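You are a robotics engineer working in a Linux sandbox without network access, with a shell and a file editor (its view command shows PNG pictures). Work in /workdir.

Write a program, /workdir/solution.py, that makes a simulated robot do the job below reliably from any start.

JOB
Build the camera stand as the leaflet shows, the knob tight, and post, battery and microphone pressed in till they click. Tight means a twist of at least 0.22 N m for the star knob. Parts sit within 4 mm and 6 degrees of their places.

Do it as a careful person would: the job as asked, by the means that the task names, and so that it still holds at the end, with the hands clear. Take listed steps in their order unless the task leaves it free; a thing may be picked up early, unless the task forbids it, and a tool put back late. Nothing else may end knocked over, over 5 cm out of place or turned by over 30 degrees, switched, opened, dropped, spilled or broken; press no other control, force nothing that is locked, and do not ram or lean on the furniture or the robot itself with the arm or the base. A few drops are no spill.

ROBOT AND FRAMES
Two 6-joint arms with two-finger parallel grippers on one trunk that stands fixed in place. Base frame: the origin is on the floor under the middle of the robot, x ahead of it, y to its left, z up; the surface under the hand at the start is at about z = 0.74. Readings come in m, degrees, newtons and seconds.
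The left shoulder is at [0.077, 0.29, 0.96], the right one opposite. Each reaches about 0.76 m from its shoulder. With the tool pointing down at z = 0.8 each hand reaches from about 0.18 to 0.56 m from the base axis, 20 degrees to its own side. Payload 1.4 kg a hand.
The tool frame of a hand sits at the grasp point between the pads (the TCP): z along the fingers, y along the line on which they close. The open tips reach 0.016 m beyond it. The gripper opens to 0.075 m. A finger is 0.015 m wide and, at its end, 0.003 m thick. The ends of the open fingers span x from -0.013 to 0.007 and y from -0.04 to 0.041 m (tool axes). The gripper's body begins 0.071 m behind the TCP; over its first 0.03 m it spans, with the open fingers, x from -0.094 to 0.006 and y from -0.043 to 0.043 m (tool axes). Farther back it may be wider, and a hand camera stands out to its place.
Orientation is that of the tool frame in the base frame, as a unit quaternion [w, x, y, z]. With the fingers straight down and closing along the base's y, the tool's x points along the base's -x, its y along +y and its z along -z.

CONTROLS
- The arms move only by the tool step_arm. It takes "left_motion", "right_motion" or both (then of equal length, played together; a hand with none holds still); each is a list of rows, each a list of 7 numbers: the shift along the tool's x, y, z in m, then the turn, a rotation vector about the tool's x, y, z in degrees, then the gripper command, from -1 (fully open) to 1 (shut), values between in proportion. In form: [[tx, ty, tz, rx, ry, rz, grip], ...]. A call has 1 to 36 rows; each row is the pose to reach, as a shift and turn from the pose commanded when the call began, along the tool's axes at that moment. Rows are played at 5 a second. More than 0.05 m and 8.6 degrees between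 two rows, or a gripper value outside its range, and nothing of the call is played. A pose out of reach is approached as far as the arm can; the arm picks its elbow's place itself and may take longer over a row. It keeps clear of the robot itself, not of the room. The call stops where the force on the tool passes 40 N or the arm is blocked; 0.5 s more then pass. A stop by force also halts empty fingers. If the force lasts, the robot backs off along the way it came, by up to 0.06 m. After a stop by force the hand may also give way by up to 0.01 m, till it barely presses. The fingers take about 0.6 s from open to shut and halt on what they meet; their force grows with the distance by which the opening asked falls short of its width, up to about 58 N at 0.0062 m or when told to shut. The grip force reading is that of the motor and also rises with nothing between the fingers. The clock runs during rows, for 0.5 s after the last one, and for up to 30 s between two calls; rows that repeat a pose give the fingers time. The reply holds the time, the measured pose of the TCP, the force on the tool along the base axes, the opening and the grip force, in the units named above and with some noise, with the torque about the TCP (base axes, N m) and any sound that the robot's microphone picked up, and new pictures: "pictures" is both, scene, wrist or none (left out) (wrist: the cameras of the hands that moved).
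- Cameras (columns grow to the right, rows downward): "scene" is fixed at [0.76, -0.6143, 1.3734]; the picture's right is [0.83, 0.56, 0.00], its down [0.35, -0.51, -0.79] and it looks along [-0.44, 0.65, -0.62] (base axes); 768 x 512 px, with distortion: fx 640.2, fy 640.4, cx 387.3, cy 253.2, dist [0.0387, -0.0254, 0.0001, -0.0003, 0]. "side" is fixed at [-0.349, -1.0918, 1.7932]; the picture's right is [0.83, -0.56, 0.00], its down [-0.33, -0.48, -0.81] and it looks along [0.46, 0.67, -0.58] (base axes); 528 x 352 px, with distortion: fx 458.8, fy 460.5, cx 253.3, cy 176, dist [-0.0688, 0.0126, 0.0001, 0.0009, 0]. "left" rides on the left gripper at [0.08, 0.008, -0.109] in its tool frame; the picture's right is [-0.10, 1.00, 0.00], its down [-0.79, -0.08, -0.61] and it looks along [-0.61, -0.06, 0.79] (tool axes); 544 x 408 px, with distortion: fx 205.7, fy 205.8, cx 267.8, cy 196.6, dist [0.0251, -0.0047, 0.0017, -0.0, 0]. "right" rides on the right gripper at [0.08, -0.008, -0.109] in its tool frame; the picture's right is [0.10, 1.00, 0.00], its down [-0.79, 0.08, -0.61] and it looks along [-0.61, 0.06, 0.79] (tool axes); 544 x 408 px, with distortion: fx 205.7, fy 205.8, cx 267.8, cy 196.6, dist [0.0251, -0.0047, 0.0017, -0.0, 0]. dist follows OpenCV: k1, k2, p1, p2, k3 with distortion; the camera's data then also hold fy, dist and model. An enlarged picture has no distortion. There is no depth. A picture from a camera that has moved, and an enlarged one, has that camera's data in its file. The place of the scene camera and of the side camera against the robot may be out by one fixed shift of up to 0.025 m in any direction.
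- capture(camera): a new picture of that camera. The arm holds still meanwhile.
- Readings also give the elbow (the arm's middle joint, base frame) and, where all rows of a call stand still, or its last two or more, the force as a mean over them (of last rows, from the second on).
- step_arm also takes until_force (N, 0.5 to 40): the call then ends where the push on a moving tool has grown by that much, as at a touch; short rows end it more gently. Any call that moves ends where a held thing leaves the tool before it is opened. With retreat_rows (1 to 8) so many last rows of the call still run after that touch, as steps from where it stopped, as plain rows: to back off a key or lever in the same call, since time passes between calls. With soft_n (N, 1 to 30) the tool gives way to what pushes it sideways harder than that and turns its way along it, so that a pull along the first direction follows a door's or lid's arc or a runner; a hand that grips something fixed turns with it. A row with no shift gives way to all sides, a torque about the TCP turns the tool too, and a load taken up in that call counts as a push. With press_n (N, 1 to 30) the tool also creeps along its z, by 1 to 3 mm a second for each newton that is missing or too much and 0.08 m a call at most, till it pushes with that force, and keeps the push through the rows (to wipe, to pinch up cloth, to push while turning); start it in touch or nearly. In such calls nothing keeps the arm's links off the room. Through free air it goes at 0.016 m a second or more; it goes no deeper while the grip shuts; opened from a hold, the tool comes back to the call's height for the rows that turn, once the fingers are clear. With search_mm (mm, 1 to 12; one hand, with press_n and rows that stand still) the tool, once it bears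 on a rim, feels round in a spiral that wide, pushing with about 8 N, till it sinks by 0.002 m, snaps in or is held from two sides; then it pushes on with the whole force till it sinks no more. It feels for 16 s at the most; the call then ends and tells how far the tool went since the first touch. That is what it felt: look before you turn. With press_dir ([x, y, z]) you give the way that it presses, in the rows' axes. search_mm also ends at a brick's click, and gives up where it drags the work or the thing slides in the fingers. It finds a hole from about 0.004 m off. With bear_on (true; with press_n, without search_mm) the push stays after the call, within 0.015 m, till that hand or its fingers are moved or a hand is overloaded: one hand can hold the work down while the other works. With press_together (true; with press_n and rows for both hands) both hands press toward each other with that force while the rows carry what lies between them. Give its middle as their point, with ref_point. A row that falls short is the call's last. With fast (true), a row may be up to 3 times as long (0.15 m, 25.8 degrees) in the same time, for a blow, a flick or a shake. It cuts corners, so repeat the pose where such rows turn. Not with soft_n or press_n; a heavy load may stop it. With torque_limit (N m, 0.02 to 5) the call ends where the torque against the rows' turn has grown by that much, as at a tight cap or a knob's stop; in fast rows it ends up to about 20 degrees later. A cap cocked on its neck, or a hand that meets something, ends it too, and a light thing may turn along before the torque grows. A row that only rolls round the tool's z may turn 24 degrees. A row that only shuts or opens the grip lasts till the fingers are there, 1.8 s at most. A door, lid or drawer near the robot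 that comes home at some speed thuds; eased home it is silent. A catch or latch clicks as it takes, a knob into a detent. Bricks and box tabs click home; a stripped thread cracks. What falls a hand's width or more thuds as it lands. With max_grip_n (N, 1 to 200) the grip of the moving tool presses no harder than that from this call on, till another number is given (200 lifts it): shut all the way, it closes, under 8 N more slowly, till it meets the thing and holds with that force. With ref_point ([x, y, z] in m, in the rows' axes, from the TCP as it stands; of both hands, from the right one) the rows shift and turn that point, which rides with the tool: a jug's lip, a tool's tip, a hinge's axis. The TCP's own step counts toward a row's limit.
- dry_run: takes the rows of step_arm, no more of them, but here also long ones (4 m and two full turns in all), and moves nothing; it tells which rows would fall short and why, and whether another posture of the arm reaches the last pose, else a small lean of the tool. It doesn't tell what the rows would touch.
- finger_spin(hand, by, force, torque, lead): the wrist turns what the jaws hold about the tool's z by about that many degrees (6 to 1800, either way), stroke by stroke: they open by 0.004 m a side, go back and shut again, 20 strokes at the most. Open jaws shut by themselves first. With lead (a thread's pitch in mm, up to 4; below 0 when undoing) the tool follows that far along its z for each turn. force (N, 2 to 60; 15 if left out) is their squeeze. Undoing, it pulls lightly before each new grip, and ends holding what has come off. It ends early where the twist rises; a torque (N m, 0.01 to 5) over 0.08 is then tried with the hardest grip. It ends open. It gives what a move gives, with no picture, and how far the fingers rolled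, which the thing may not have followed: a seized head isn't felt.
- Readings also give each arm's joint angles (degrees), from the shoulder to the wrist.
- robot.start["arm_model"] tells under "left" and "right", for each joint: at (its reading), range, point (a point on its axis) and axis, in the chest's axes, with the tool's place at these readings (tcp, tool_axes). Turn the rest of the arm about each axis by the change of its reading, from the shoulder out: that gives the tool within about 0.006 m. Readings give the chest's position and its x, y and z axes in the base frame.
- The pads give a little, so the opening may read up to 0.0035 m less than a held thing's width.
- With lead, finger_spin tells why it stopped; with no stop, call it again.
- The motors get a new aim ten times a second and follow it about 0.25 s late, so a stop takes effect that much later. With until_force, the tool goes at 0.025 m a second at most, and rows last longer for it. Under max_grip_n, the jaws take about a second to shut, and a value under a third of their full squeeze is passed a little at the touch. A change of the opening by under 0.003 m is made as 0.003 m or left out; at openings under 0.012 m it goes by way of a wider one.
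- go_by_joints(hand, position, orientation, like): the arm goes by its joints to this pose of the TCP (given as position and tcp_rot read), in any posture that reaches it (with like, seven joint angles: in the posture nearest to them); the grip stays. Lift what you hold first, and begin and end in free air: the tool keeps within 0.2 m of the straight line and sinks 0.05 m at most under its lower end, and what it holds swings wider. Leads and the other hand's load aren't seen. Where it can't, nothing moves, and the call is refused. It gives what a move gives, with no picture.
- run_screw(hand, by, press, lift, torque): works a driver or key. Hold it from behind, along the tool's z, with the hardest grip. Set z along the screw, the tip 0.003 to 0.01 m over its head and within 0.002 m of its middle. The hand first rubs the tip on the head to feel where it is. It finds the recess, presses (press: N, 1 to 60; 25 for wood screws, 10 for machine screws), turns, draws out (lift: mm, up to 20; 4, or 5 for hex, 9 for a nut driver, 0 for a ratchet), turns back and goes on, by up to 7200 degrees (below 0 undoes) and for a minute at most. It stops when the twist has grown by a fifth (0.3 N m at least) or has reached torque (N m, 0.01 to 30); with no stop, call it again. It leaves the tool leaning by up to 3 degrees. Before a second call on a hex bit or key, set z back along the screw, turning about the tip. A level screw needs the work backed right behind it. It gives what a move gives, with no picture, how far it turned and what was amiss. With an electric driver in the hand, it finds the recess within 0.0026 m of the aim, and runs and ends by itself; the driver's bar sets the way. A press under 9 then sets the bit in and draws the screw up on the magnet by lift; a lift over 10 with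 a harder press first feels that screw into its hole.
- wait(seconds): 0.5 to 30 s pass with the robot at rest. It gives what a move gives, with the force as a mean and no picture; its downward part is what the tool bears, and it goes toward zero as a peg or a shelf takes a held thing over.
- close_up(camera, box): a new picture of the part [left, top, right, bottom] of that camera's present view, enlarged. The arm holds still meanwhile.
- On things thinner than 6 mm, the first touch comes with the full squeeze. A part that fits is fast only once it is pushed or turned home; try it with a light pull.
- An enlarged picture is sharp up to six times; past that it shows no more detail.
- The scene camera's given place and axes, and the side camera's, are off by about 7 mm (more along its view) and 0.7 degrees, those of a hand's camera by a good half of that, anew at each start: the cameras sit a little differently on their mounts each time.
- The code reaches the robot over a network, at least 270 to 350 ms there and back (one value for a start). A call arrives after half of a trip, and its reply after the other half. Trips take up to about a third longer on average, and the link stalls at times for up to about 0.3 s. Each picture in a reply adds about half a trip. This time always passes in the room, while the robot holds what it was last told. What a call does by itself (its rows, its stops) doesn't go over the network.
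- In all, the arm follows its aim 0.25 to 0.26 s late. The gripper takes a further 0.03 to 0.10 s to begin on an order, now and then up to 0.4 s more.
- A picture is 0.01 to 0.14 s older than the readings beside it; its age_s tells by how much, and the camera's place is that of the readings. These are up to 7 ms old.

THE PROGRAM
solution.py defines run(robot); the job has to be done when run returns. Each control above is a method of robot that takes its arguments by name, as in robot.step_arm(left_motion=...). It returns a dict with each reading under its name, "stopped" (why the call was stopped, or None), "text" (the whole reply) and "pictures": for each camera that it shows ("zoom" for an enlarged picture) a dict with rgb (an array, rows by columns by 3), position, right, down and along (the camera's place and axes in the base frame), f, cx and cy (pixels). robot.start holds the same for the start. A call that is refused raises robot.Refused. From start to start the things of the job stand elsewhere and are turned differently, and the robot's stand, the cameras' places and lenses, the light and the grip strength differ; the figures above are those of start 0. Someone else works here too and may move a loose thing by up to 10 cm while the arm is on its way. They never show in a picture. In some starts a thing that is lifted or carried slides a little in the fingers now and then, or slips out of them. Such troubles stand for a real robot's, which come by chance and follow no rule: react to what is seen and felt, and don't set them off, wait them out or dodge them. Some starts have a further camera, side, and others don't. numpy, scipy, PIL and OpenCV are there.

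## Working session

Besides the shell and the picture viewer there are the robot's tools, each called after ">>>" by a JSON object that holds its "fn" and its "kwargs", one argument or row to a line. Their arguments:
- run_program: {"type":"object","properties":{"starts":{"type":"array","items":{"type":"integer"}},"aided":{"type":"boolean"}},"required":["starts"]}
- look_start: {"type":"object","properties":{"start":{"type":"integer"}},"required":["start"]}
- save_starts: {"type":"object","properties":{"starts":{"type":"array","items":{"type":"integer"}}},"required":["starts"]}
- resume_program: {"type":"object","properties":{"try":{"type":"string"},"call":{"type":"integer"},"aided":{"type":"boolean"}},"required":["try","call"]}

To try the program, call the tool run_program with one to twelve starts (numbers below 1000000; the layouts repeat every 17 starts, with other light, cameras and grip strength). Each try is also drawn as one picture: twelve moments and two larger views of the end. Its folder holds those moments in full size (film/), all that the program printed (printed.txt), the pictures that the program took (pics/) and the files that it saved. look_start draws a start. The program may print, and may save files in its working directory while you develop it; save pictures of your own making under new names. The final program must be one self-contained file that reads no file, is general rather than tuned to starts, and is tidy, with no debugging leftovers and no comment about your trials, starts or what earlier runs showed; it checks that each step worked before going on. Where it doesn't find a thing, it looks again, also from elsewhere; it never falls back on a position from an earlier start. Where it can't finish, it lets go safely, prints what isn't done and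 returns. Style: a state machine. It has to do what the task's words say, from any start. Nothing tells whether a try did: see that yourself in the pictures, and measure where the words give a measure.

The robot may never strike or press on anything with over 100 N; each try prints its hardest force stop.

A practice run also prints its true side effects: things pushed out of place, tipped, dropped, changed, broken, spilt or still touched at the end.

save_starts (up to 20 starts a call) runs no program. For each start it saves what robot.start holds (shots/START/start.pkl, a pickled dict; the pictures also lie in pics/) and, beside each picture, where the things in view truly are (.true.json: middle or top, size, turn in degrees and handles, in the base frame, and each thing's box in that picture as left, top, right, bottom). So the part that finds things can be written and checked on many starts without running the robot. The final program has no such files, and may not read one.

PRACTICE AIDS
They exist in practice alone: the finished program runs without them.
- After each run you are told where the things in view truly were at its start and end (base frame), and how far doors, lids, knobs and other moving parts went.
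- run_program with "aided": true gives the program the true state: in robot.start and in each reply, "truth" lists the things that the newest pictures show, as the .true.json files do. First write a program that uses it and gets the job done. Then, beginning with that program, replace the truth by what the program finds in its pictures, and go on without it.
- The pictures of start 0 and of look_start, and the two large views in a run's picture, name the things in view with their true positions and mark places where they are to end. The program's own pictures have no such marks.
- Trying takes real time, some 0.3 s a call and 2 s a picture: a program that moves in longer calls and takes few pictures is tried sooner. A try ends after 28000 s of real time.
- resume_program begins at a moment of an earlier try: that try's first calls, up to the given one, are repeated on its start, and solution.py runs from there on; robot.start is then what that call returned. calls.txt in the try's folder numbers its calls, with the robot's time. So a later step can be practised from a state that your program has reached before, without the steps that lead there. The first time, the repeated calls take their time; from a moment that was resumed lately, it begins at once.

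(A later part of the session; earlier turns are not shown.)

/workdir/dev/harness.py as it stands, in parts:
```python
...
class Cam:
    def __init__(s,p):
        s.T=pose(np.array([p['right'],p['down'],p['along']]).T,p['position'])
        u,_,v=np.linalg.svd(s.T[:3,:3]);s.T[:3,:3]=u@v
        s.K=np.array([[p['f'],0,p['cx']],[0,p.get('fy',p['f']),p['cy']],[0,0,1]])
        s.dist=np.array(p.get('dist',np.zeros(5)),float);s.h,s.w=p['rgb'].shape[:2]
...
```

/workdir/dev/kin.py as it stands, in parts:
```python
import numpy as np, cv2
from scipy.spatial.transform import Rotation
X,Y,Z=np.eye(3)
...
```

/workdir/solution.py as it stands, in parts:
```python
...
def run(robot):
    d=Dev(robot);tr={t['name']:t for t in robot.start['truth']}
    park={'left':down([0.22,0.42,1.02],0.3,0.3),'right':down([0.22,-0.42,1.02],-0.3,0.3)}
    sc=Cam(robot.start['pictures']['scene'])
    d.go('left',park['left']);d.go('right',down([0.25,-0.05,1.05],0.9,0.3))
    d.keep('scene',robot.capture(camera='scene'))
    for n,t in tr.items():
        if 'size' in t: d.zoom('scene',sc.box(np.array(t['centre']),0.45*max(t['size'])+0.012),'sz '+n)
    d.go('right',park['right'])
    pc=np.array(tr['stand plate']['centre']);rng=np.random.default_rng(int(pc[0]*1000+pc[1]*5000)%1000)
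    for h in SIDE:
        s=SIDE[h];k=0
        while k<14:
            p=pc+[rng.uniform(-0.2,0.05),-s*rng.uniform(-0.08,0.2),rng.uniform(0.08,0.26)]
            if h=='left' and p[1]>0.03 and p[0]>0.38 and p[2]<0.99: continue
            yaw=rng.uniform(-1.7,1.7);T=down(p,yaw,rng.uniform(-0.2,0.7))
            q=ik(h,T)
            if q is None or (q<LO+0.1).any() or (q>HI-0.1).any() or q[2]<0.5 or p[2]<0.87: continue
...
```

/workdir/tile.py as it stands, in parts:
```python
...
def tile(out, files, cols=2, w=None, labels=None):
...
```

View /workdir/view/v.png

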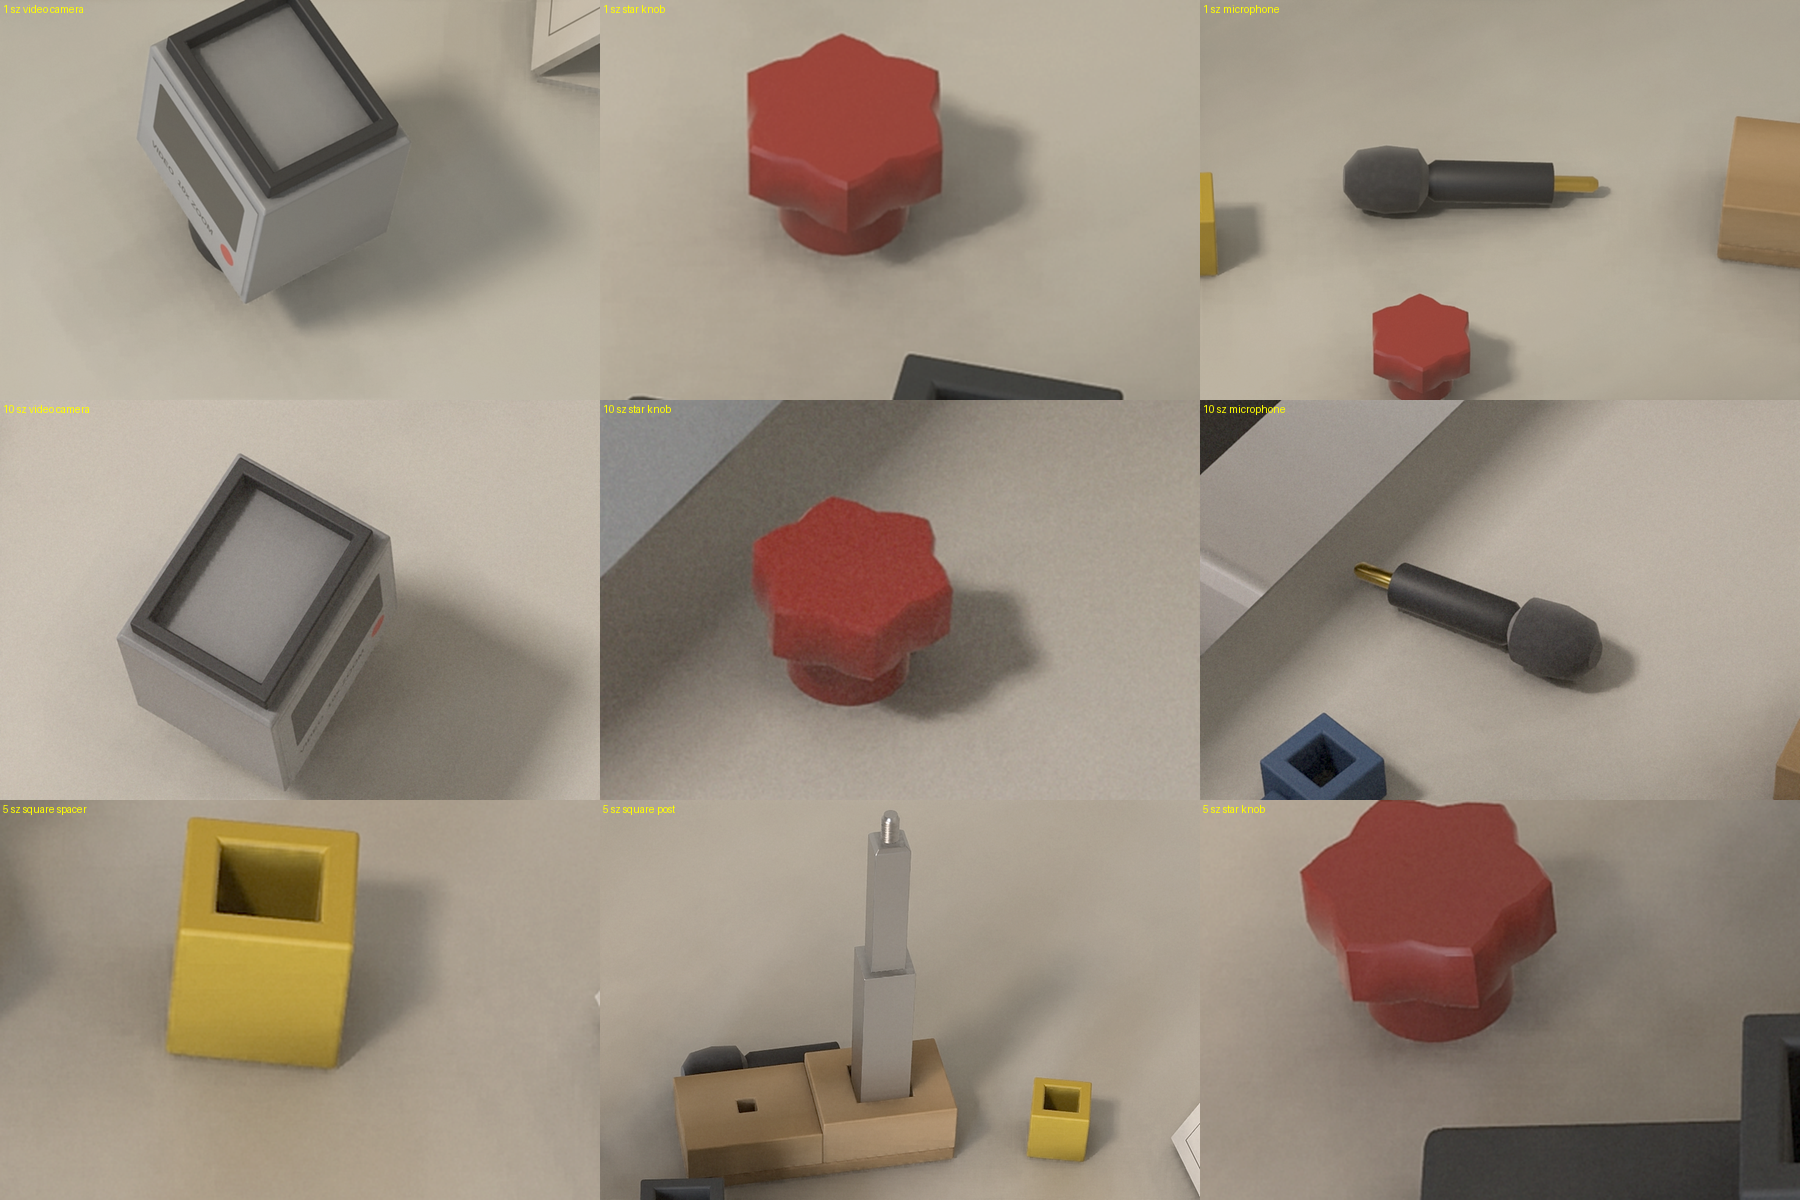

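```bash
mkdir -p /workdir/dev/src; cd /workdir/dev/src; cat > a_math.py <<'EOF'
import cv2
import numpy as np
from scipy.spatial.transform import Rotation

MM = 1e-3
DEG = np.pi / 180
X, Y, Z = np.eye(3)


# ---------------------------------------------------------------- geometry

def rot(v):
    return cv2.Rodrigues(np.asarray(v, float).reshape(3))[0]


def rotvec(R):
    return Rotation.from_matrix(R[:3, :3]).as_rotvec()


def rx(a):
    c, s = np.cos(a), np.sin(a)
    return np.array([[1, 0, 0], [0, c, -s], [0, s, c]])


def ry(a):
    c, s = np.cos(a), np.sin(a)
    return np.array([[c, 0, s], [0, 1, 0], [-s, 0, c]])


def rz(a):
    c, s = np.cos(a), np.sin(a)
    return np.array([[c, -s, 0], [s, c, 0], [0, 0, 1]])


def pose(R=None, p=(0, 0, 0)):
    T = np.eye(4)
    if R is not None:
        T[:3, :3] = R
    T[:3, 3] = p
    return T


def shift(x=0.0, y=0.0, z=0.0):
    return pose(None, (x, y, z))


def inv(T):
    return pose(T[:3, :3].T, -T[:3, :3].T @ T[:3, 3])


def apply(T, points):
    return np.asarray(points, float) @ T[:3, :3].T + T[:3, 3]


def twist(d):
    """The pose for a six-vector: a shift and a rotation vector."""
    return pose(rot(d[3:]), d[:3])


def untwist(T):
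    return np.r_[T[:3, 3], rotvec(T)]


def adjoint(T):
    """Carries a small twist from the frame T into the frame that T is given in."""
    R, (x, y, z) = T[:3, :3], T[:3, 3]
    A = np.zeros((6, 6))
    A[:3, :3] = A[3:, 3:] = R
    A[:3, 3:] = np.array([[0, -z, y], [z, 0, -x], [-y, x, 0]]) @ R
    return A


def unit(v):
    v = np.asarray(v, float)
    return v / np.maximum(np.linalg.norm(v, axis=-1, keepdims=True), 1e-12)


def norm(v):
    return float(np.linalg.norm(v))


def wrap(a, period=2 * np.pi):
    return (a + period / 2) % period - period / 2


def yaw_of(T):
    return np.arctan2(T[1, 0] - T[0, 1], T[0, 0] + T[1, 1])


def lean_of(T):
    return np.arccos(np.clip(T[2, 2], -1, 1))


def spread(*sigmas):
    """A covariance from six standard deviations, in mm and degrees."""
    return np.diag(np.square(np.array(sigmas, float) * [MM, MM, MM, DEG, DEG, DEG]))


# -------------------------------------------------------------- kinematics

SIDE = {"left": -1, "right": 1}
JOINT_LOW = np.radians([-148, -88, 2, -88, 2, -118])
JOINT_HIGH = np.radians([173, 118, 175, 88, 178, 118])
UPPER_ARM, FOREARM, FOREARM_BEND = 0.264, np.hypot(0.06, 0.245), np.arctan2(0.06, 0.245)


def shoulder(side):
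    return np.array([0.06, -0.3 * SIDE[side], 0.96])


def chain(side, q):
    """The tool's pose at these joint angles, with a point on each joint's axis and the axes."""
    s = SIDE[side]
    p1, R = shoulder(side), rz(s * q[0])
    across = R[:, 1]
    p2, R = p1 + R @ [0.02, 0, 0], R @ ry(q[1])
    p3, R = p2 + R @ [0, 0, UPPER_ARM], R @ ry(q[2])
    p4, R = p3 + R @ [-0.06, 0, 0.245], R @ ry(q[3])
    wrist, a5, R = p4 + R @ [0, 0, 0.074], s * R[:, 0], R @ rx(s * q[4])
    a6, R = R[:, 1], R @ ry(q[5])
    tool = pose(R @ np.array([[1, 0, 0], [0, 0, s], [0, -s, 0]]), wrist + R @ [0.044, 0.1663 * s, 0])
    return tool, np.array([p1, p2, p3, p4, wrist, wrist]), np.array([s * Z, across, across, across, a5, a6])


def tool_pose(side, q):
    return chain(side, q)[0]


def jacobian(side, q):
    T, points, axes = chain(side, q)
    return np.vstack([np.cross(axes, T[:3, 3] - points).T, axes.T])


def joints_for(side, T):
    """The elbow-up joint angles for a tool pose, or None beyond the arm's length."""
    s = SIDE[side]
    wrist = T[:3, 3] - 0.044 * T[:3, 0] - 0.1663 * T[:3, 2] - shoulder(side)
    heading = np.arctan2(wrist[1], wrist[0])
    z = rz(-heading) @ T[:3, 2]
    pitch = np.arctan2(z[0], z[2])
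    if pitch < -0.5:
        pitch += 2 * np.pi
    q5 = np.arccos(np.clip(s * z[1], -1, 1))
    out = np.hypot(wrist[0], wrist[1]) - 0.02 - 0.074 * np.sin(pitch)
    up = wrist[2] - 0.074 * np.cos(pitch)
    c = (out * out + up * up - UPPER_ARM ** 2 - FOREARM ** 2) / (2 * UPPER_ARM * FOREARM)
    if abs(c) > 1:
        return None
    elbow = np.arccos(c)
    q2 = np.arctan2(out, up) - np.arctan2(FOREARM * np.sin(elbow), UPPER_ARM + FOREARM * c)
    q3 = elbow + FOREARM_BEND
    x = (rz(heading) @ ry(pitch) @ rx(s * q5)).T @ T[:3, 0]
    return np.array([s * heading, q2, q3, pitch - q2 - q3, q5, np.arctan2(-x[2], x[0])])


def joint_room(q):
    """How far the posture is from the nearest joint limit or from a stretched elbow."""
    if q is None:
        return -1.0
    return min((q - JOINT_LOW).min(), (JOINT_HIGH - q).min(), (q[2] - FOREARM_BEND - 12 * DEG) / 2)


def downward(position, heading=0.0, tilt=0.0):
    """A tool pose whose fingers point down and lean by tilt toward heading; the camera is behind."""
    return pose(rz(heading) @ ry(-tilt) @ np.diag([-1.0, 1, -1]), position)
EOF
cat > b_shape.py <<'EOF'


# ------------------------------------------------------------------ shapes

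class Shape:
    """A rigid thing, built in mm: points along its edges, and convex solids that hide what is behind them."""

    def __init__(self, step=2.0):
        self.step, self.rows, self.solids, self.hulls = step, [], [], []

    def edge(self, a, b, n1, n2, bevel=0.0, count=None, limb=0):
        """A straight edge between faces with normals n1 and n2, or one outline (limb) of a round rod."""
        a, b = np.array(a, float), np.array(b, float)
        count = count or max(1, int(round(norm(b - a) / self.step)))
        for t in (np.arange(count) + 0.5) / count:
            self.rows.append(np.r_[a + t * (b - a), unit(b - a), unit(n1), unit(n2), bevel, limb])

    def solid(self, points):
        points = np.array(points, float)
        planes = np.unique(np.round(ConvexHull(points).equations, 5), axis=0)
        self.solids.append(planes * [1, 1, 1, MM])
        self.hulls.append(points * MM)

    def block(self, xs, ys, zs):
        self.solid([(x, y, z) for x in xs for y in ys for z in zs])

    def outline(self, corners, z0, z1, bevel, ends=(0, 1), uprights=True):
        """The edges of a prism; corners run anticlockwise round matter, clockwise round a hole."""
        corners = np.array([(x, y, 0.0) for x, y in corners])
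        along = unit(np.roll(corners, -1, 0) - corners)
        out = np.cross(along, Z)
        for k, a in enumerate(corners):
            b = corners[(k + 1) % len(corners)]
            gap = along[k] * min(1.0, norm(b - a) / 8)
            for end in ends:
                z = (z0, z1)[end] * Z
                self.edge(a + gap + z, b - gap + z, out[k], (-Z, Z)[end], bevel)
            if uprights and z1 - z0 > 3:
                convex = np.cross(along[k - 1], along[k])[2] > 0
                self.edge(a + (z0 + 1) * Z, a + (z1 - 1) * Z, out[k - 1], out[k], bevel * convex)

    def box(self, x, y, width, depth, z0, z1, bevel=1.0, ends=(0, 1)):
        self.outline(rectangle(x, y, width, depth), z0, z1, bevel, ends)
        self.block((x - width / 2, x + width / 2), (y - depth / 2, y + depth / 2), (z0, z1))

    def frame(self, x, y, outer, inner, z0, z1, bevel=1.0, ends=(0, 1)):
        """A box with a rectangular hole from top to bottom."""
        self.outline(rectangle(x, y, *outer), z0, z1, bevel, ends)
        self.outline(rectangle(x, y, *inner)[::-1], z0, z1, bevel / 2, ends)
        for s in (-0.5, 0.5):
            self.block((x + s * inner[0], x + s * outer[0]), (y - outer[1] / 2, y + outer[1] / 2), (z0, z1))
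            self.block((x - outer[0] / 2, x + outer[0] / 2), (y + s * inner[1], y + s * outer[1]), (z0, z1))

    def circle(self, x, y, radius, z, n1, n2):
        """A round edge; the faces' normals are given as (outward, upward)."""
        count = 4 * max(3, int(round(radius * 1.5 / self.step)))
        for a in np.arange(count) * 2 * np.pi / count:
            out, along = rz(a)[:, 0], rz(a)[:, 1]
            p = np.array([x, y, z]) + radius * out
            self.edge(p - along, p + along, n1[0] * out + n1[1] * Z, n2[0] * out + n2[1] * Z, count=1)

    def rod(self, x, y, radius, z0, z1, ends=(0, 1)):
        for end in ends:
            self.circle(x, y, radius, (z0, z1)[end], (1, 0), (0, (-1, 1)[end]))
        for limb in (-1, 1):
            self.edge((x, y, z0 + 0.5), (x, y, z1 - 0.5), X, X, radius, limb=limb)
        self.solid([(x + radius * np.cos(a), y + radius * np.sin(a), z)
                    for a in np.arange(12) * np.pi / 6 for z in (z0, z1)])

    def done(self):
        rows = np.array(self.rows).reshape(-1, 14)
        self.point, self.along, self.n1, self.n2 = rows[:, :3] * MM, rows[:, 3:6], rows[:, 6:9], rows[:, 9:12]
        self.bevel, self.limb = rows[:, 12] * MM, rows[:, 13]
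        self.ridge = unit(self.n1 + self.n2)
        inset = self.bevel / np.maximum((self.ridge * self.n1).sum(1), 0.3)
        self.core = self.point - self.ridge * (inset * (self.limb == 0))[:, None]
        self.corners = np.vstack(self.hulls)
        self.middle = (self.corners.min(0) + self.corners.max(0)) / 2
        self.radius = np.linalg.norm(self.corners - self.middle, axis=1).max()
        self.planes = np.vstack(self.solids)
        self.starts = np.cumsum([0] + [len(s) for s in self.solids[:-1]])
        return self

    def hides(self, eye, points, margin=-0.15 * MM):
        """Which of the points (in the shape's frame) it hides from the eye."""
        hidden = np.zeros(len(points), bool)
        ray = eye - points
        t = np.clip(((self.middle - points) * ray).sum(1) / (ray * ray).sum(1), 0, 1)
        near = np.linalg.norm(points + t[:, None] * ray - self.middle, axis=1) < self.radius + 2 * abs(margin)
        if near.any():
            outside = self.planes[:, :3] @ points[near].T + self.planes[:, 3:] - margin
            rate = self.planes[:, :3] @ ray[near].T
            crossing = -outside / np.where(np.abs(rate) < 1e-12, 1e-12, rate)
            enter = np.maximum.reduceat(np.where(rate <= -1e-12, crossing, 0), self.starts)
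            leave = np.minimum.reduceat(np.where(rate > -1e-12, crossing, 1), self.starts)
            hidden[near] = (np.maximum(enter, 0) < np.minimum(leave, 1)).any(0)
        return hidden

    def distance(self, points):
        """A lower bound of each point's distance from the shape; below zero inside."""
        outside = self.planes[:, :3] @ points.T + self.planes[:, 3:]
        return np.maximum.reduceat(outside, self.starts).min(0)

    def contour(self, eye):
        """Where the edges appear from the eye, which are outlines, and which the shape itself lets be seen."""
        view = unit(eye - self.core)
        front1, front2 = (view * self.n1).sum(1) > 0, (view * self.n2).sum(1) > 0
        side = unit(np.cross(self.along, view))
        sign = np.where(self.limb != 0, self.limb, np.sign((side * self.ridge).sum(1)))
        is_outline = (front1 != front2) | (self.limb != 0)
        points = self.core + self.bevel[:, None] * np.where(is_outline[:, None], side * sign[:, None], self.ridge)
        seen = (front1 | front2 | (self.limb != 0)) & (np.abs((view * self.along).sum(1)) < 0.97)
        seen[seen] = ~self.hides(eye, np.where((self.limb != 0)[:, None], points, self.point)[seen])
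        return points, is_outline, seen


def rectangle(x, y, width, depth):
    return [(x + a * width / 2, y + b * depth / 2) for a, b in ((1, -1), (1, 1), (-1, 1), (-1, -1))]
EOF
sed -i 's/^from scipy.spatial.transform import Rotation/from scipy.spatial import ConvexHull\nfrom scipy.spatial.transform import Rotation/' a_math.py
cat > d_view.py <<'EOF'


# ---------------------------------------------------------------- pictures

class View:
    """One picture without distortion, with its colour gradients at several scales."""

    def __init__(self, picture):
        rgb = np.asarray(picture["rgb"], np.uint8)
        self.f = float(picture["f"])
        self.centre = np.array([picture["cx"], picture["cy"]], float)
        if "dist" in picture and np.any(picture["dist"]):
            lens = np.array([[self.f, 0, self.centre[0]], [0, picture.get("fy", self.f), self.centre[1]], [0, 0, 1]])
            ideal = np.array([[self.f, 0, self.centre[0]], [0, self.f, self.centre[1]], [0, 0, 1]])
            maps = cv2.initUndistortRectifyMap(lens, np.array(picture["dist"], float), None, ideal,
                                               rgb.shape[1::-1], cv2.CV_32FC1)
            rgb = cv2.remap(rgb, *maps, cv2.INTER_CUBIC, borderMode=cv2.BORDER_REPLICATE)
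        self.rgb, self.size = rgb, np.array(rgb.shape[1::-1])
        u, _, v = np.linalg.svd(np.array([picture["right"], picture["down"], picture["along"]], float).T)
        self.stated_pose = pose(u @ v, picture["position"])
        self.images = [np.sqrt(rgb.astype(np.float32) + 4)]
        self.gradients, self.edge_maps = {}, {}

    def project(self, points):
        return self.centre + self.f * points[..., :2] / np.maximum(points[..., 2:], 1e-3)

    def ray(self, pixel):
        return np.r_[(np.asarray(pixel, float) - self.centre) / self.f, 1.0]

    def inside(self, pixels, border=3):
        return ((pixels > border) & (pixels < self.size - 1 - border)).all(-1)

    def gradient(self, level):
        """The gradients at half the size per level, and the strength that grain alone gives."""
        if level not in self.gradients:
            while len(self.images) <= level:
                self.images.append(cv2.pyrDown(self.images[-1]))
            smooth = cv2.GaussianBlur(self.images[level], (0, 0), 0.9 if level == 0 else 0.5)
            gx, gy = (cv2.Sobel(smooth, cv2.CV_32F, *d, scale=0.125) for d in ((1, 0), (0, 1)))
            grain = np.percentile(np.sqrt((gx[::2, ::2] ** 2 + gy[::2, ::2] ** 2).sum(2)), 35)
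            self.gradients[level] = gx, gy, max(float(grain), 0.025)
        return self.gradients[level]

    def edge_map(self, level):
        """For eight directions, how much each pixel looks like an edge across that direction."""
        if level not in self.edge_maps:
            gx, gy, grain = self.gradient(level)
            xx, yy, xy = (gx * gx).sum(2), (gy * gy).sum(2), (gx * gy).sum(2)
            energy = xx + yy + 1e-9
            strength = energy / (energy + (3 * grain + 0.06) ** 2)
            maps = []
            for a in np.arange(8) * np.pi / 8:
                share = (xx * np.cos(a) ** 2 + yy * np.sin(a) ** 2 + xy * np.sin(2 * a)) / energy
                maps.append(cv2.GaussianBlur((strength * (share ** 4 - 0.2)).astype(np.float32), (0, 0), 0.7))
            self.edge_maps[level] = np.array(maps)
        return self.edge_maps[level]

    def edges_near(self, pixels, normals, level, reach):
        """For each pixel the likeliest edge along its normal: its offset in pixels and how clear it is."""
        gx, gy, grain = self.gradient(level)
        steps = np.arange(-reach - 1, reach + 1.1, 0.5)
        tangents = normals[:, ::-1] * [-1, 1]
        line = pixels[:, None] / 2 ** level + steps[:, None] * normals[:, None]
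        sx = sy = 0
        for slide in (-1.5, 0, 1.5):
            at = (line + slide * tangents[:, None]).astype(np.float32)
            sx = sx + cv2.remap(gx, at, None, cv2.INTER_LINEAR) / 3
            sy = sy + cv2.remap(gy, at, None, cv2.INTER_LINEAR) / 3
        across = np.linalg.norm(sx * normals[:, None, :1] + sy * normals[:, None, 1:], axis=2)
        straight = across ** 2 / ((sx * sx + sy * sy).sum(2) + 1e-9)
        before, here, after = across[:, :-2], across[:, 1:-1], across[:, 2:]
        merit = ((here >= before) & (here > after)) * np.sqrt(here) * straight[:, 1:-1] ** 2
        merit = merit * np.exp(-0.5 * (steps[1:-1] / (0.6 * reach)) ** 2)
        rows, best = np.arange(len(pixels)), merit.argmax(1)
        a, b, c = before[rows, best], here[rows, best], after[rows, best]
        offset = steps[1:-1][best] + 0.25 * (a - c) / np.minimum(a - 2 * b + c, -1e-9)
        clear = (merit[rows, best] > 0) * b * b / (b * b + (2 * grain + 0.03) ** 2) * straight[rows, best + 1] ** 2
        return np.clip(offset, -reach - 1, reach + 1) * 2 ** level, clear


class Match:
    """Fits a shape's edges to a picture. Poses are those of the shape in the camera's frame."""

    def __init__(self, view, shape, blockers=()):
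        self.view, self.shape, self.blockers = view, shape, blockers

    def samples(self, T, most=500):
        """The edge points in sight, their pixels and normals, and which are outlines."""
        points, is_outline, seen = self.shape.contour(inv(T)[:3, 3])
        self.possible = max(int(seen.sum()), 1)
        placed = apply(T, points)
        pixels = self.view.project(placed)
        seen &= self.view.inside(pixels) & (placed[:, 2] > 0.02)
        for shape, where, margin in self.blockers:
            if seen.any():
                back = inv(where)
                seen[seen] = ~shape.hides(back[:3, 3], apply(back, placed[seen]), margin)
        self.in_sight = int(seen.sum())
        keep = np.flatnonzero(seen)
        if len(keep) > most:
            keep = keep[np.linspace(0, len(keep) - 1, most).astype(int)]
        ahead = self.view.project(placed[keep] + 1e-4 * self.shape.along[keep] @ T[:3, :3].T)
        normals = unit(ahead - pixels[keep])[:, ::-1] * [1, -1]
        self.kept = keep
        return points[keep], pixels[keep], normals, is_outline[keep]

    def slopes(self, T, points, normals):
        """Pixels along each normal per unit of the shape's twist."""
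        placed = apply(T, points)
        depth = placed[:, 2:]
        g = self.view.f / depth * np.c_[normals, -(normals * placed[:, :2] / depth).sum(1)] @ T[:3, :3]
        return np.c_[g, np.cross(points, g)]

    def level_for(self, T, pixel_size):
        """The coarsest level at which a pixel covers no more than pixel_size on the shape."""
        per_metre = self.view.f / max(apply(T, self.shape.middle)[2], 0.05)
        return int(np.clip(np.floor(np.log2(pixel_size * per_metre)), 0, 4))

    def slide(self, T, level, reach):
        """The best shift of the shape across the picture, within reach pixels: its merit and the pose."""
        points, pixels, normals, is_outline = self.samples(T, 160)
        if len(points) < 12:
            return -1.0, T
        maps = self.view.edge_map(level)
        r = int(np.ceil(reach / 2 ** level))
        key = (level, r)
        if key not in self.view.edge_maps:
            self.view.edge_maps[key] = np.pad(maps, ((0, 0), (r + 1, r + 1), (r + 1, r + 1)))
        padded = self.view.edge_maps[key]
        cells = np.round(pixels / 2 ** level).astype(int) + 1
        bins = np.round(np.arctan2(normals[:, 1], normals[:, 0]) / (np.pi / 8)).astype(int) % 8
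        total = np.zeros((2 * r + 1, 2 * r + 1), np.float32)
        for (u, v), b, twice in zip(cells, bins, is_outline):
            total += (1 + twice) * padded[b, v:v + 2 * r + 1, u:u + 2 * r + 1]
        grid = np.arange(-r, r + 1) / max(r, 1)
        total = total / (len(points) + is_outline.sum() + 10) - 0.04 * (grid[:, None] ** 2 + grid ** 2)
        v, u = np.unravel_index(total.argmax(), total.shape)
        middle = apply(T, points.mean(0))
        seen_at = self.view.project(middle) + np.array([u - r, v - r]) * 2 ** level
        return float(total[v, u]), shift(*(self.view.ray(seen_at) * middle[2] - middle)) @ T

    def refine(self, T, expected, covariance, coarsest, finest):
        """Draws the pose T onto the edges, held toward the expected pose by its covariance."""
        stiffness = np.linalg.inv(covariance)
        information = pull = None
        for level in [*range(coarsest, finest - 1, -1), finest]:
            for reach in (3, 2):
                points, pixels, normals, is_outline = self.samples(T)
                if len(points) < 12:
                    return None
                offset, clear = self.view.edges_near(pixels, normals, level, reach)
                J = self.slopes(T, points, normals)
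                per_mm = self.view.f * MM / apply(T, points)[:, 2]
                scatter = np.hypot(0.45 * 2 ** level, per_mm * np.where(is_outline, 0.08, 0.22))
                weight = clear / scatter ** 2 * min(1.0, 50 / max(clear.sum(), 1))
                drift, step = untwist(inv(expected) @ T), np.zeros(6)
                for width in (4, 3, 2, 2):
                    w = weight / (1 + ((offset - J @ step) / (width * scatter)) ** 2) ** 2
                    information, pull = J.T @ (w[:, None] * J), J.T @ (w * offset)
                    step = np.linalg.solve(information + stiffness, pull - stiffness @ drift)
                T = T @ twist(step)
        hits = clear * np.exp(-0.5 * ((offset - J @ step) / (1.5 * scatter)) ** 2)
        share = 1.0 + is_outline
        drift = untwist(inv(expected) @ T)
        self.last = points, normals, offset - J @ step, w, hits
        return Fit(T, information, pull - information @ step, float((hits * share).sum() / share.sum()),
                   self.in_sight / self.possible, float(np.sqrt(drift @ stiffness @ drift)))

    def locate(self, expected, covariance, turns=(0.0,)):
        """The best fit within what the covariance allows, also trying these turns about the shape's z."""
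        middle = self.shape.middle
        placed = apply(expected, middle)
        if placed[2] < 0.03:
            return None
        across = np.vstack([self.slopes(expected, middle[None], n[None]) for n in np.eye(2)])
        doubt = across @ covariance @ across.T
        reach = min(3 * np.sqrt(np.linalg.eigvalsh(doubt)[-1]), 0.3 * self.view.size[0])
        level = self.level_for(expected, np.clip(self.shape.radius / 14, 1.4 * MM, 2.6 * MM))
        finest = self.level_for(expected, 0.3 * MM)
        rest = covariance - covariance @ across.T @ np.linalg.solve(doubt, across @ covariance)
        starts = [expected @ pose(rz(a)) for a in turns]
        pixel = 2 ** level * placed[2] / self.view.f
        starts = [T @ twist(d) for T in starts for d in self.variations(expected, rest, pixel, 45 // len(turns))]
        if len(starts) > 1 or reach > 1.5 * 2 ** level:
            ranked = sorted((self.slide(T, level, reach) for T in starts), key=lambda r: -r[0])
            starts = []
            for merit, T in ranked:
                if merit > 0.7 * ranked[0][0] and len(starts) < 3 and all(
                        np.abs(self.view.project(apply(T, self.shape.corners))
                               - self.view.project(apply(S, self.shape.corners))).max() > 3 * 2 ** level
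                        for S in starts):
                    starts.append(T)
        fits = []
        for T in starts:
            turn = min(turns, key=lambda a: abs(wrap(a - yaw_of(inv(expected) @ T))))
            fits.append(self.refine(T, expected @ pose(rz(turn)), covariance, level, finest))
        return max((f for f in fits if f), key=lambda f: f.score - 0.003 * f.surprise ** 2, default=None)

    def variations(self, T, covariance, pixel, most):
        """Twists that cover the covariance in steps which deform the shape's picture by some three pixels."""
        corners = self.shape.corners[::3]
        J = np.vstack([self.slopes(T, corners, np.tile(n, (len(corners), 1))) for n in np.eye(2)])
        J *= apply(T, self.shape.middle)[2] / self.view.f / pixel / np.sqrt(len(corners))
        values, vectors = np.linalg.eigh(covariance)
        root = vectors * np.sqrt(np.maximum(values, 0))
        _, effects, ways = np.linalg.svd(J @ root, full_matrices=False)
        grid = np.zeros((1, 6))
        for k, effect in enumerate(effects[:4]):
            count = int(min(2.5 * effect / 2.5 + 0.3, 5))
            steps = np.arange(-count, count + 1) * max(2.5 / max(effect, 1e-9), 0.5)
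            grid = (grid[:, None] + steps[:, None] * ways[k]).reshape(-1, 6)
        return grid[np.argsort((grid ** 2).sum(1))[:max(most, 1)]] @ root.T


class Fit:
    """A fitted pose, with the information and the remaining pull of the edges on its twist."""

    def __init__(self, T, information, pull, score, share_seen, surprise):
        self.pose, self.information, self.pull = T, information, pull
        self.score, self.share_seen, self.surprise = score, share_seen, surprise
EOF
cd ..; cat > dims.py <<'EOF'
import sys,glob
for f in ('a_math','b_shape','d_view'): exec(open(f'/workdir/dev/src/{f}.py').read())
def plate(p):
    s=Shape(3);s.box(0,0,200,140,0,p['t'],p['b'])
    s.step=1.5
    s.frame(p['sx'],0,(p['so'],)*2,(p['si'],)*2,p['t'],40,p['sb'])
    s.rod(p['jx'],p['jy'],p['jr'],p['t'],p['jz']);s.circle(p['jx'],p['jy'],p['jh'],p['jz'],(-1,0),(0,1))
    s.step=3;c=rectangle(p['gx'],0,p['gw'],p['gd'])
    for k in range(4): s.edge((*c[k],p['t']+.2),(*c[k-1],p['t']+.2),Z,Z,count=25)
    return s.done()
def post(p):
    s=Shape();s.box(0,0,24,24,0,p['z1'],p['b']);s.box(0,0,p['w'],p['w'],p['z1'],p['z2'],p['b2']);s.step=1;s.rod(0,0,p['r'],p['z2'],177,ends=(0,))
    s.circle(0,0,2,180,(1,1),(0,1))
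    return s.done()
def block(p):
    s=Shape(3);s.frame(0,p['hy'],(52,130-2*p['hy']),(p['h'],)*2,0,34,p['b'],ends=(1,))
    s.outline(rectangle(0,0,52,130),0,1,p['b'],ends=(0,))
    s.box(0,p['hy']-65,52,2*p['hy'],0,p['z'],p['b'],ends=(1,));s.outline(rectangle(0,p['my'],p['m'],p['m'])[::-1],p['z']-1,p['z'],0.3,ends=(1,))
    return s.done()
def spacer(p):
    s=Shape(1.5);s.frame(0,0,(28,28),(p['i'],)*2,0,28,p['b']);return s.done()
def hub(s,p,end):
    s.step=1.5;s.frame(0,0,(p['o'],)*2,(p['i'],)*2,0,20,p['b']);s.step=2
    for y in(-1,1):
        for z,n in((p['z0'],-Z),(p['z1'],Z)): s.edge((p['o']/2+1,y*p['w']/2,z),(end-1,y*p['w']/2,z),y*Y,n,p['b'],count=20)
    s.block((p['o']/2,end),(-p['w']/2,p['w']/2),(p['z0'],p['z1']))
def lamp(p):
    s=Shape();hub(s,p,p['x']-45);c=p['c'];x=p['x'];a,b=p['r0'],p['r1'];ri=p['ri']
    s.circle(x,0,45-c,b,(1,1),(0,1));s.circle(x,0,45,b-c,(1,0),(1,1));s.circle(x,0,45,a+c,(1,0),(1,-1))
    s.circle(x,0,ri+c,b,(-1,1),(0,1));s.circle(x,0,ri,b-c,(-1,0),(-1,1));s.circle(x,0,ri,a+c,(-1,0),(-1,-1))
    for k in range(12):
        s.solid([(x+r*np.cos(t),r*np.sin(t),z) for t in(k*np.pi/6,(k+1)*np.pi/6) for r,z in((ri+1.2,a),(ri+1.2,b-c),(ri+c+1.2,b),(45-c,b),(45,b-c),(45,a))])
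    return s.done()
def arm(p):
    s=Shape();hub(s,p,p['x']-p['tw']/2)
    s.frame(p['x'],0,(p['tw'],p['td']),(p['iw'],p['id']),0,p['tz'],p['b'])
    s.outline(rectangle(p['x'],0,p['lw'],p['ld'])[::-1],p['lz']-1,p['lz'],0.3,ends=(1,))
    for g in(-.5,.5):
        s.block((p['x']+g*p['lw'],p['x']+g*p['iw']),(-p['id']/2,p['id']/2),(0,p['lz']));s.block((p['x']-p['iw']/2,p['x']+p['iw']/2),(g*p['ld'],g*p['id']),(0,p['lz']))
    return s.done()
def camera(p):
    s=Shape();s.box(0,0,56,46,p['z0'],p['z1'],p['b']);s.frame(0,0,(p['ow'],p['od']),(p['iw'],p['id']),p['z1'],80,p['b2']);s.rod(0,0,p['r'],0,p['z0'],ends=(0,))
    return s.done()
def battery(p):
    s=Shape(1.5);s.box(0,0,42,32,0,p['h'],p['b']);return s.done()
def knob(p):
    s=Shape(1.5);s.rod(0,0,p['r'],0,p['z'],ends=(0,))
    c=[((20,p['r1'],p['r2'],p['r1'])[k%4]*np.cos(k*np.pi/12),(20,p['r1'],p['r2'],p['r1'])[k%4]*np.sin(k*np.pi/12)) for k in range(24)]
    s.outline(c,p['z'],26,0,uprights=False)
    for k in range(6):
        R=rz(k*np.pi/3);s.edge(R@[20,0,p['z']+1],R@[20,0,25],R@rz(.7)@X,R@rz(-.7)@X,count=7)
        s.solid([(x,y,z) for x,y in[(0,0)]+[c[(4*k+j)%24] for j in(-2,0,2)] for z in(p['z'],26)])
    return s.done()
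def mic(p):
    s=Shape(1.5);s.rod(0,0,p['r0'],2,p['z0'],ends=());s.rod(0,0,p['r1'],p['z0'],p['z1'],ends=(0,));s.rod(0,0,p['r2'],p['z2'],p['z3'],ends=())
    s.circle(0,0,1.5,0,(1,-1),(0,-1));s.circle(0,0,p['r3'],98,(1,1),(0,1));s.circle(0,0,p['r4'],p['z4'],(1,-.5),(0,-1))
    return s.done()
D={'stand plate':(plate,dict(t=10,b=2.5,sx=-72,so=38,si=25,sb=1,jx=82,jy=52,jr=10,jz=30,jh=3.5,gx=28,gw=80,gd=80),(0,0,20)),
'square post':(post,dict(z1=100,z2=166,w=16,b=1,b2=1,r=3.5),(0,0,90)),
'post block':(block,dict(hy=33,h=30,b=0.8,z=30,my=-33,m=8),(0,0,17)),
'square spacer':(spacer,dict(i=18,b=1),(0,0,14)),
'ring lamp':(lamp,dict(o=30,i=18,b=1,w=14,z0=2,z1=12,x=110,r0=0,r1=12,ri=26,c=1.5),(70,0,10)),
'camera arm':(arm,dict(o=30,i=18,b=1,w=14,z0=2,z1=14,x=110,tw=65,td=55,iw=57,id=47,tz=18,lw=46,ld=38,lz=4),(64,0,10)),
'video camera':(camera,dict(z0=22,z1=74,b=1.5,ow=50,od=40,iw=43,id=33,b2=0.6,r=16),(0,0,40)),
'camera battery':(battery,dict(h=20.5,b=1.2),(0,0,10.3)),
'star knob':(knob,dict(r=12,z=14,r1=18.2,r2=16.5),(0,0,13)),
'microphone':(mic,dict(r0=3,r1=8,r2=12.7,r3=6,r4=9,z0=18,z1=64,z2=74,z3=88,z4=66),(0,0,49))}
def truth_pose(t):
    c=np.array(D[t['name']][2])*MM
    R=rz(t['yaw']*DEG)
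    return pose(R,t['centre'])@shift(*-c)
def overlay(view,m,T,gamma=0.7,up=1):
    im=np.ascontiguousarray((255*(view.rgb/255.)**gamma).astype(np.uint8))
    if up>1: im=cv2.resize(im,None,fx=up,fy=up,interpolation=cv2.INTER_CUBIC)
    _,px,n,o=m.samples(T,3000)
    for p,k in zip(px,o): cv2.circle(im,tuple(np.round(((p+.5)*up-.5)*16).astype(int)),16,(0,255,0) if k else (0,255,255),-1,cv2.LINE_AA,4)
    return im
EOF
cat > t1.py <<'EOF'
from dims import *
import pickle,time
sys.path.insert(0,'/workdir');from tile import tile
np.set_printoptions(precision=2,suppress=True,linewidth=200)
L=pickle.load(open(f'/workdir/runs/004_start{sys.argv[1]}/log.pkl','rb'))
tr={t['name']:t for t in L[0][2]['truth']}
ims=[]
for tag,C,r in L:
    if tag.startswith('sz '):
        n=tag[3:]
        if n not in D or n=='microphone': continue
        v=View(r['pictures']['zoom']);m=Match(v,D[n][0](D[n][1]))
        T0=inv(v.stated_pose)@truth_pose(tr[n]);t=time.time()
        f=m.locate(T0,spread(15,15,15,1,1,2))
        print(n,f.score,f.surprise,((v.stated_pose@f.pose)[:3,3]-truth_pose(tr[n])[:3,3])*1e3,untwist(inv(T0)@f.pose)[3:]/DEG,time.time()-t)
        ims.append(overlay(v,m,f.pose))
tile('/workdir/view/v.png',ims,3,640)
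EOF
python3 t1.py 8
```

```text
stand plate 0.561514025469064 1.4207729535002829 [ 8.02 -0.71 12.98] [ 0.99  0.02 -0.11] 0.13508868217468262
ring lamp 0.5538501524893746 1.2275256250780784 [ 7.82 -4.81 12.94] [-0.56  0.22  0.34] 0.11204051971435547
square spacer 0.7614840897835714 1.4675081101007905 [  4.76 -11.01  17.24] [ 0.23 -0.34  0.34] 0.031298160552978516
camera arm 0.7614681109980479 1.5351857958848696 [  5.08 -11.43  19.18] [0.16 0.   0.01] 0.12599444389343262
video camera 0.6819746387184477 1.354507220251486 [ 5.41 -8.23 16.4 ] [0.39 0.03 0.48] 0.04168558120727539
square post 0.6767330683352996 2.703712795927601 [  1.31 -16.69  22.61] [ 1.07  1.62 -0.19] 0.08972048759460449
star knob 0.6900700908575881 1.4954999027637395 [ 8.38 10.58  5.83] [ 1.09  0.27 -0.18] 0.03217649459838867
camera battery 0.9740805995503511 2.060589052856315 [ 5.85 -7.91 17.13] [1.58 0.1  0.07] 0.027880430221557617
post block 0.4571499259597279 1.7453158433786007 [ 9.67 -1.88 10.42] [ 1.31 -0.45 -0.93] 0.03624129295349121
```

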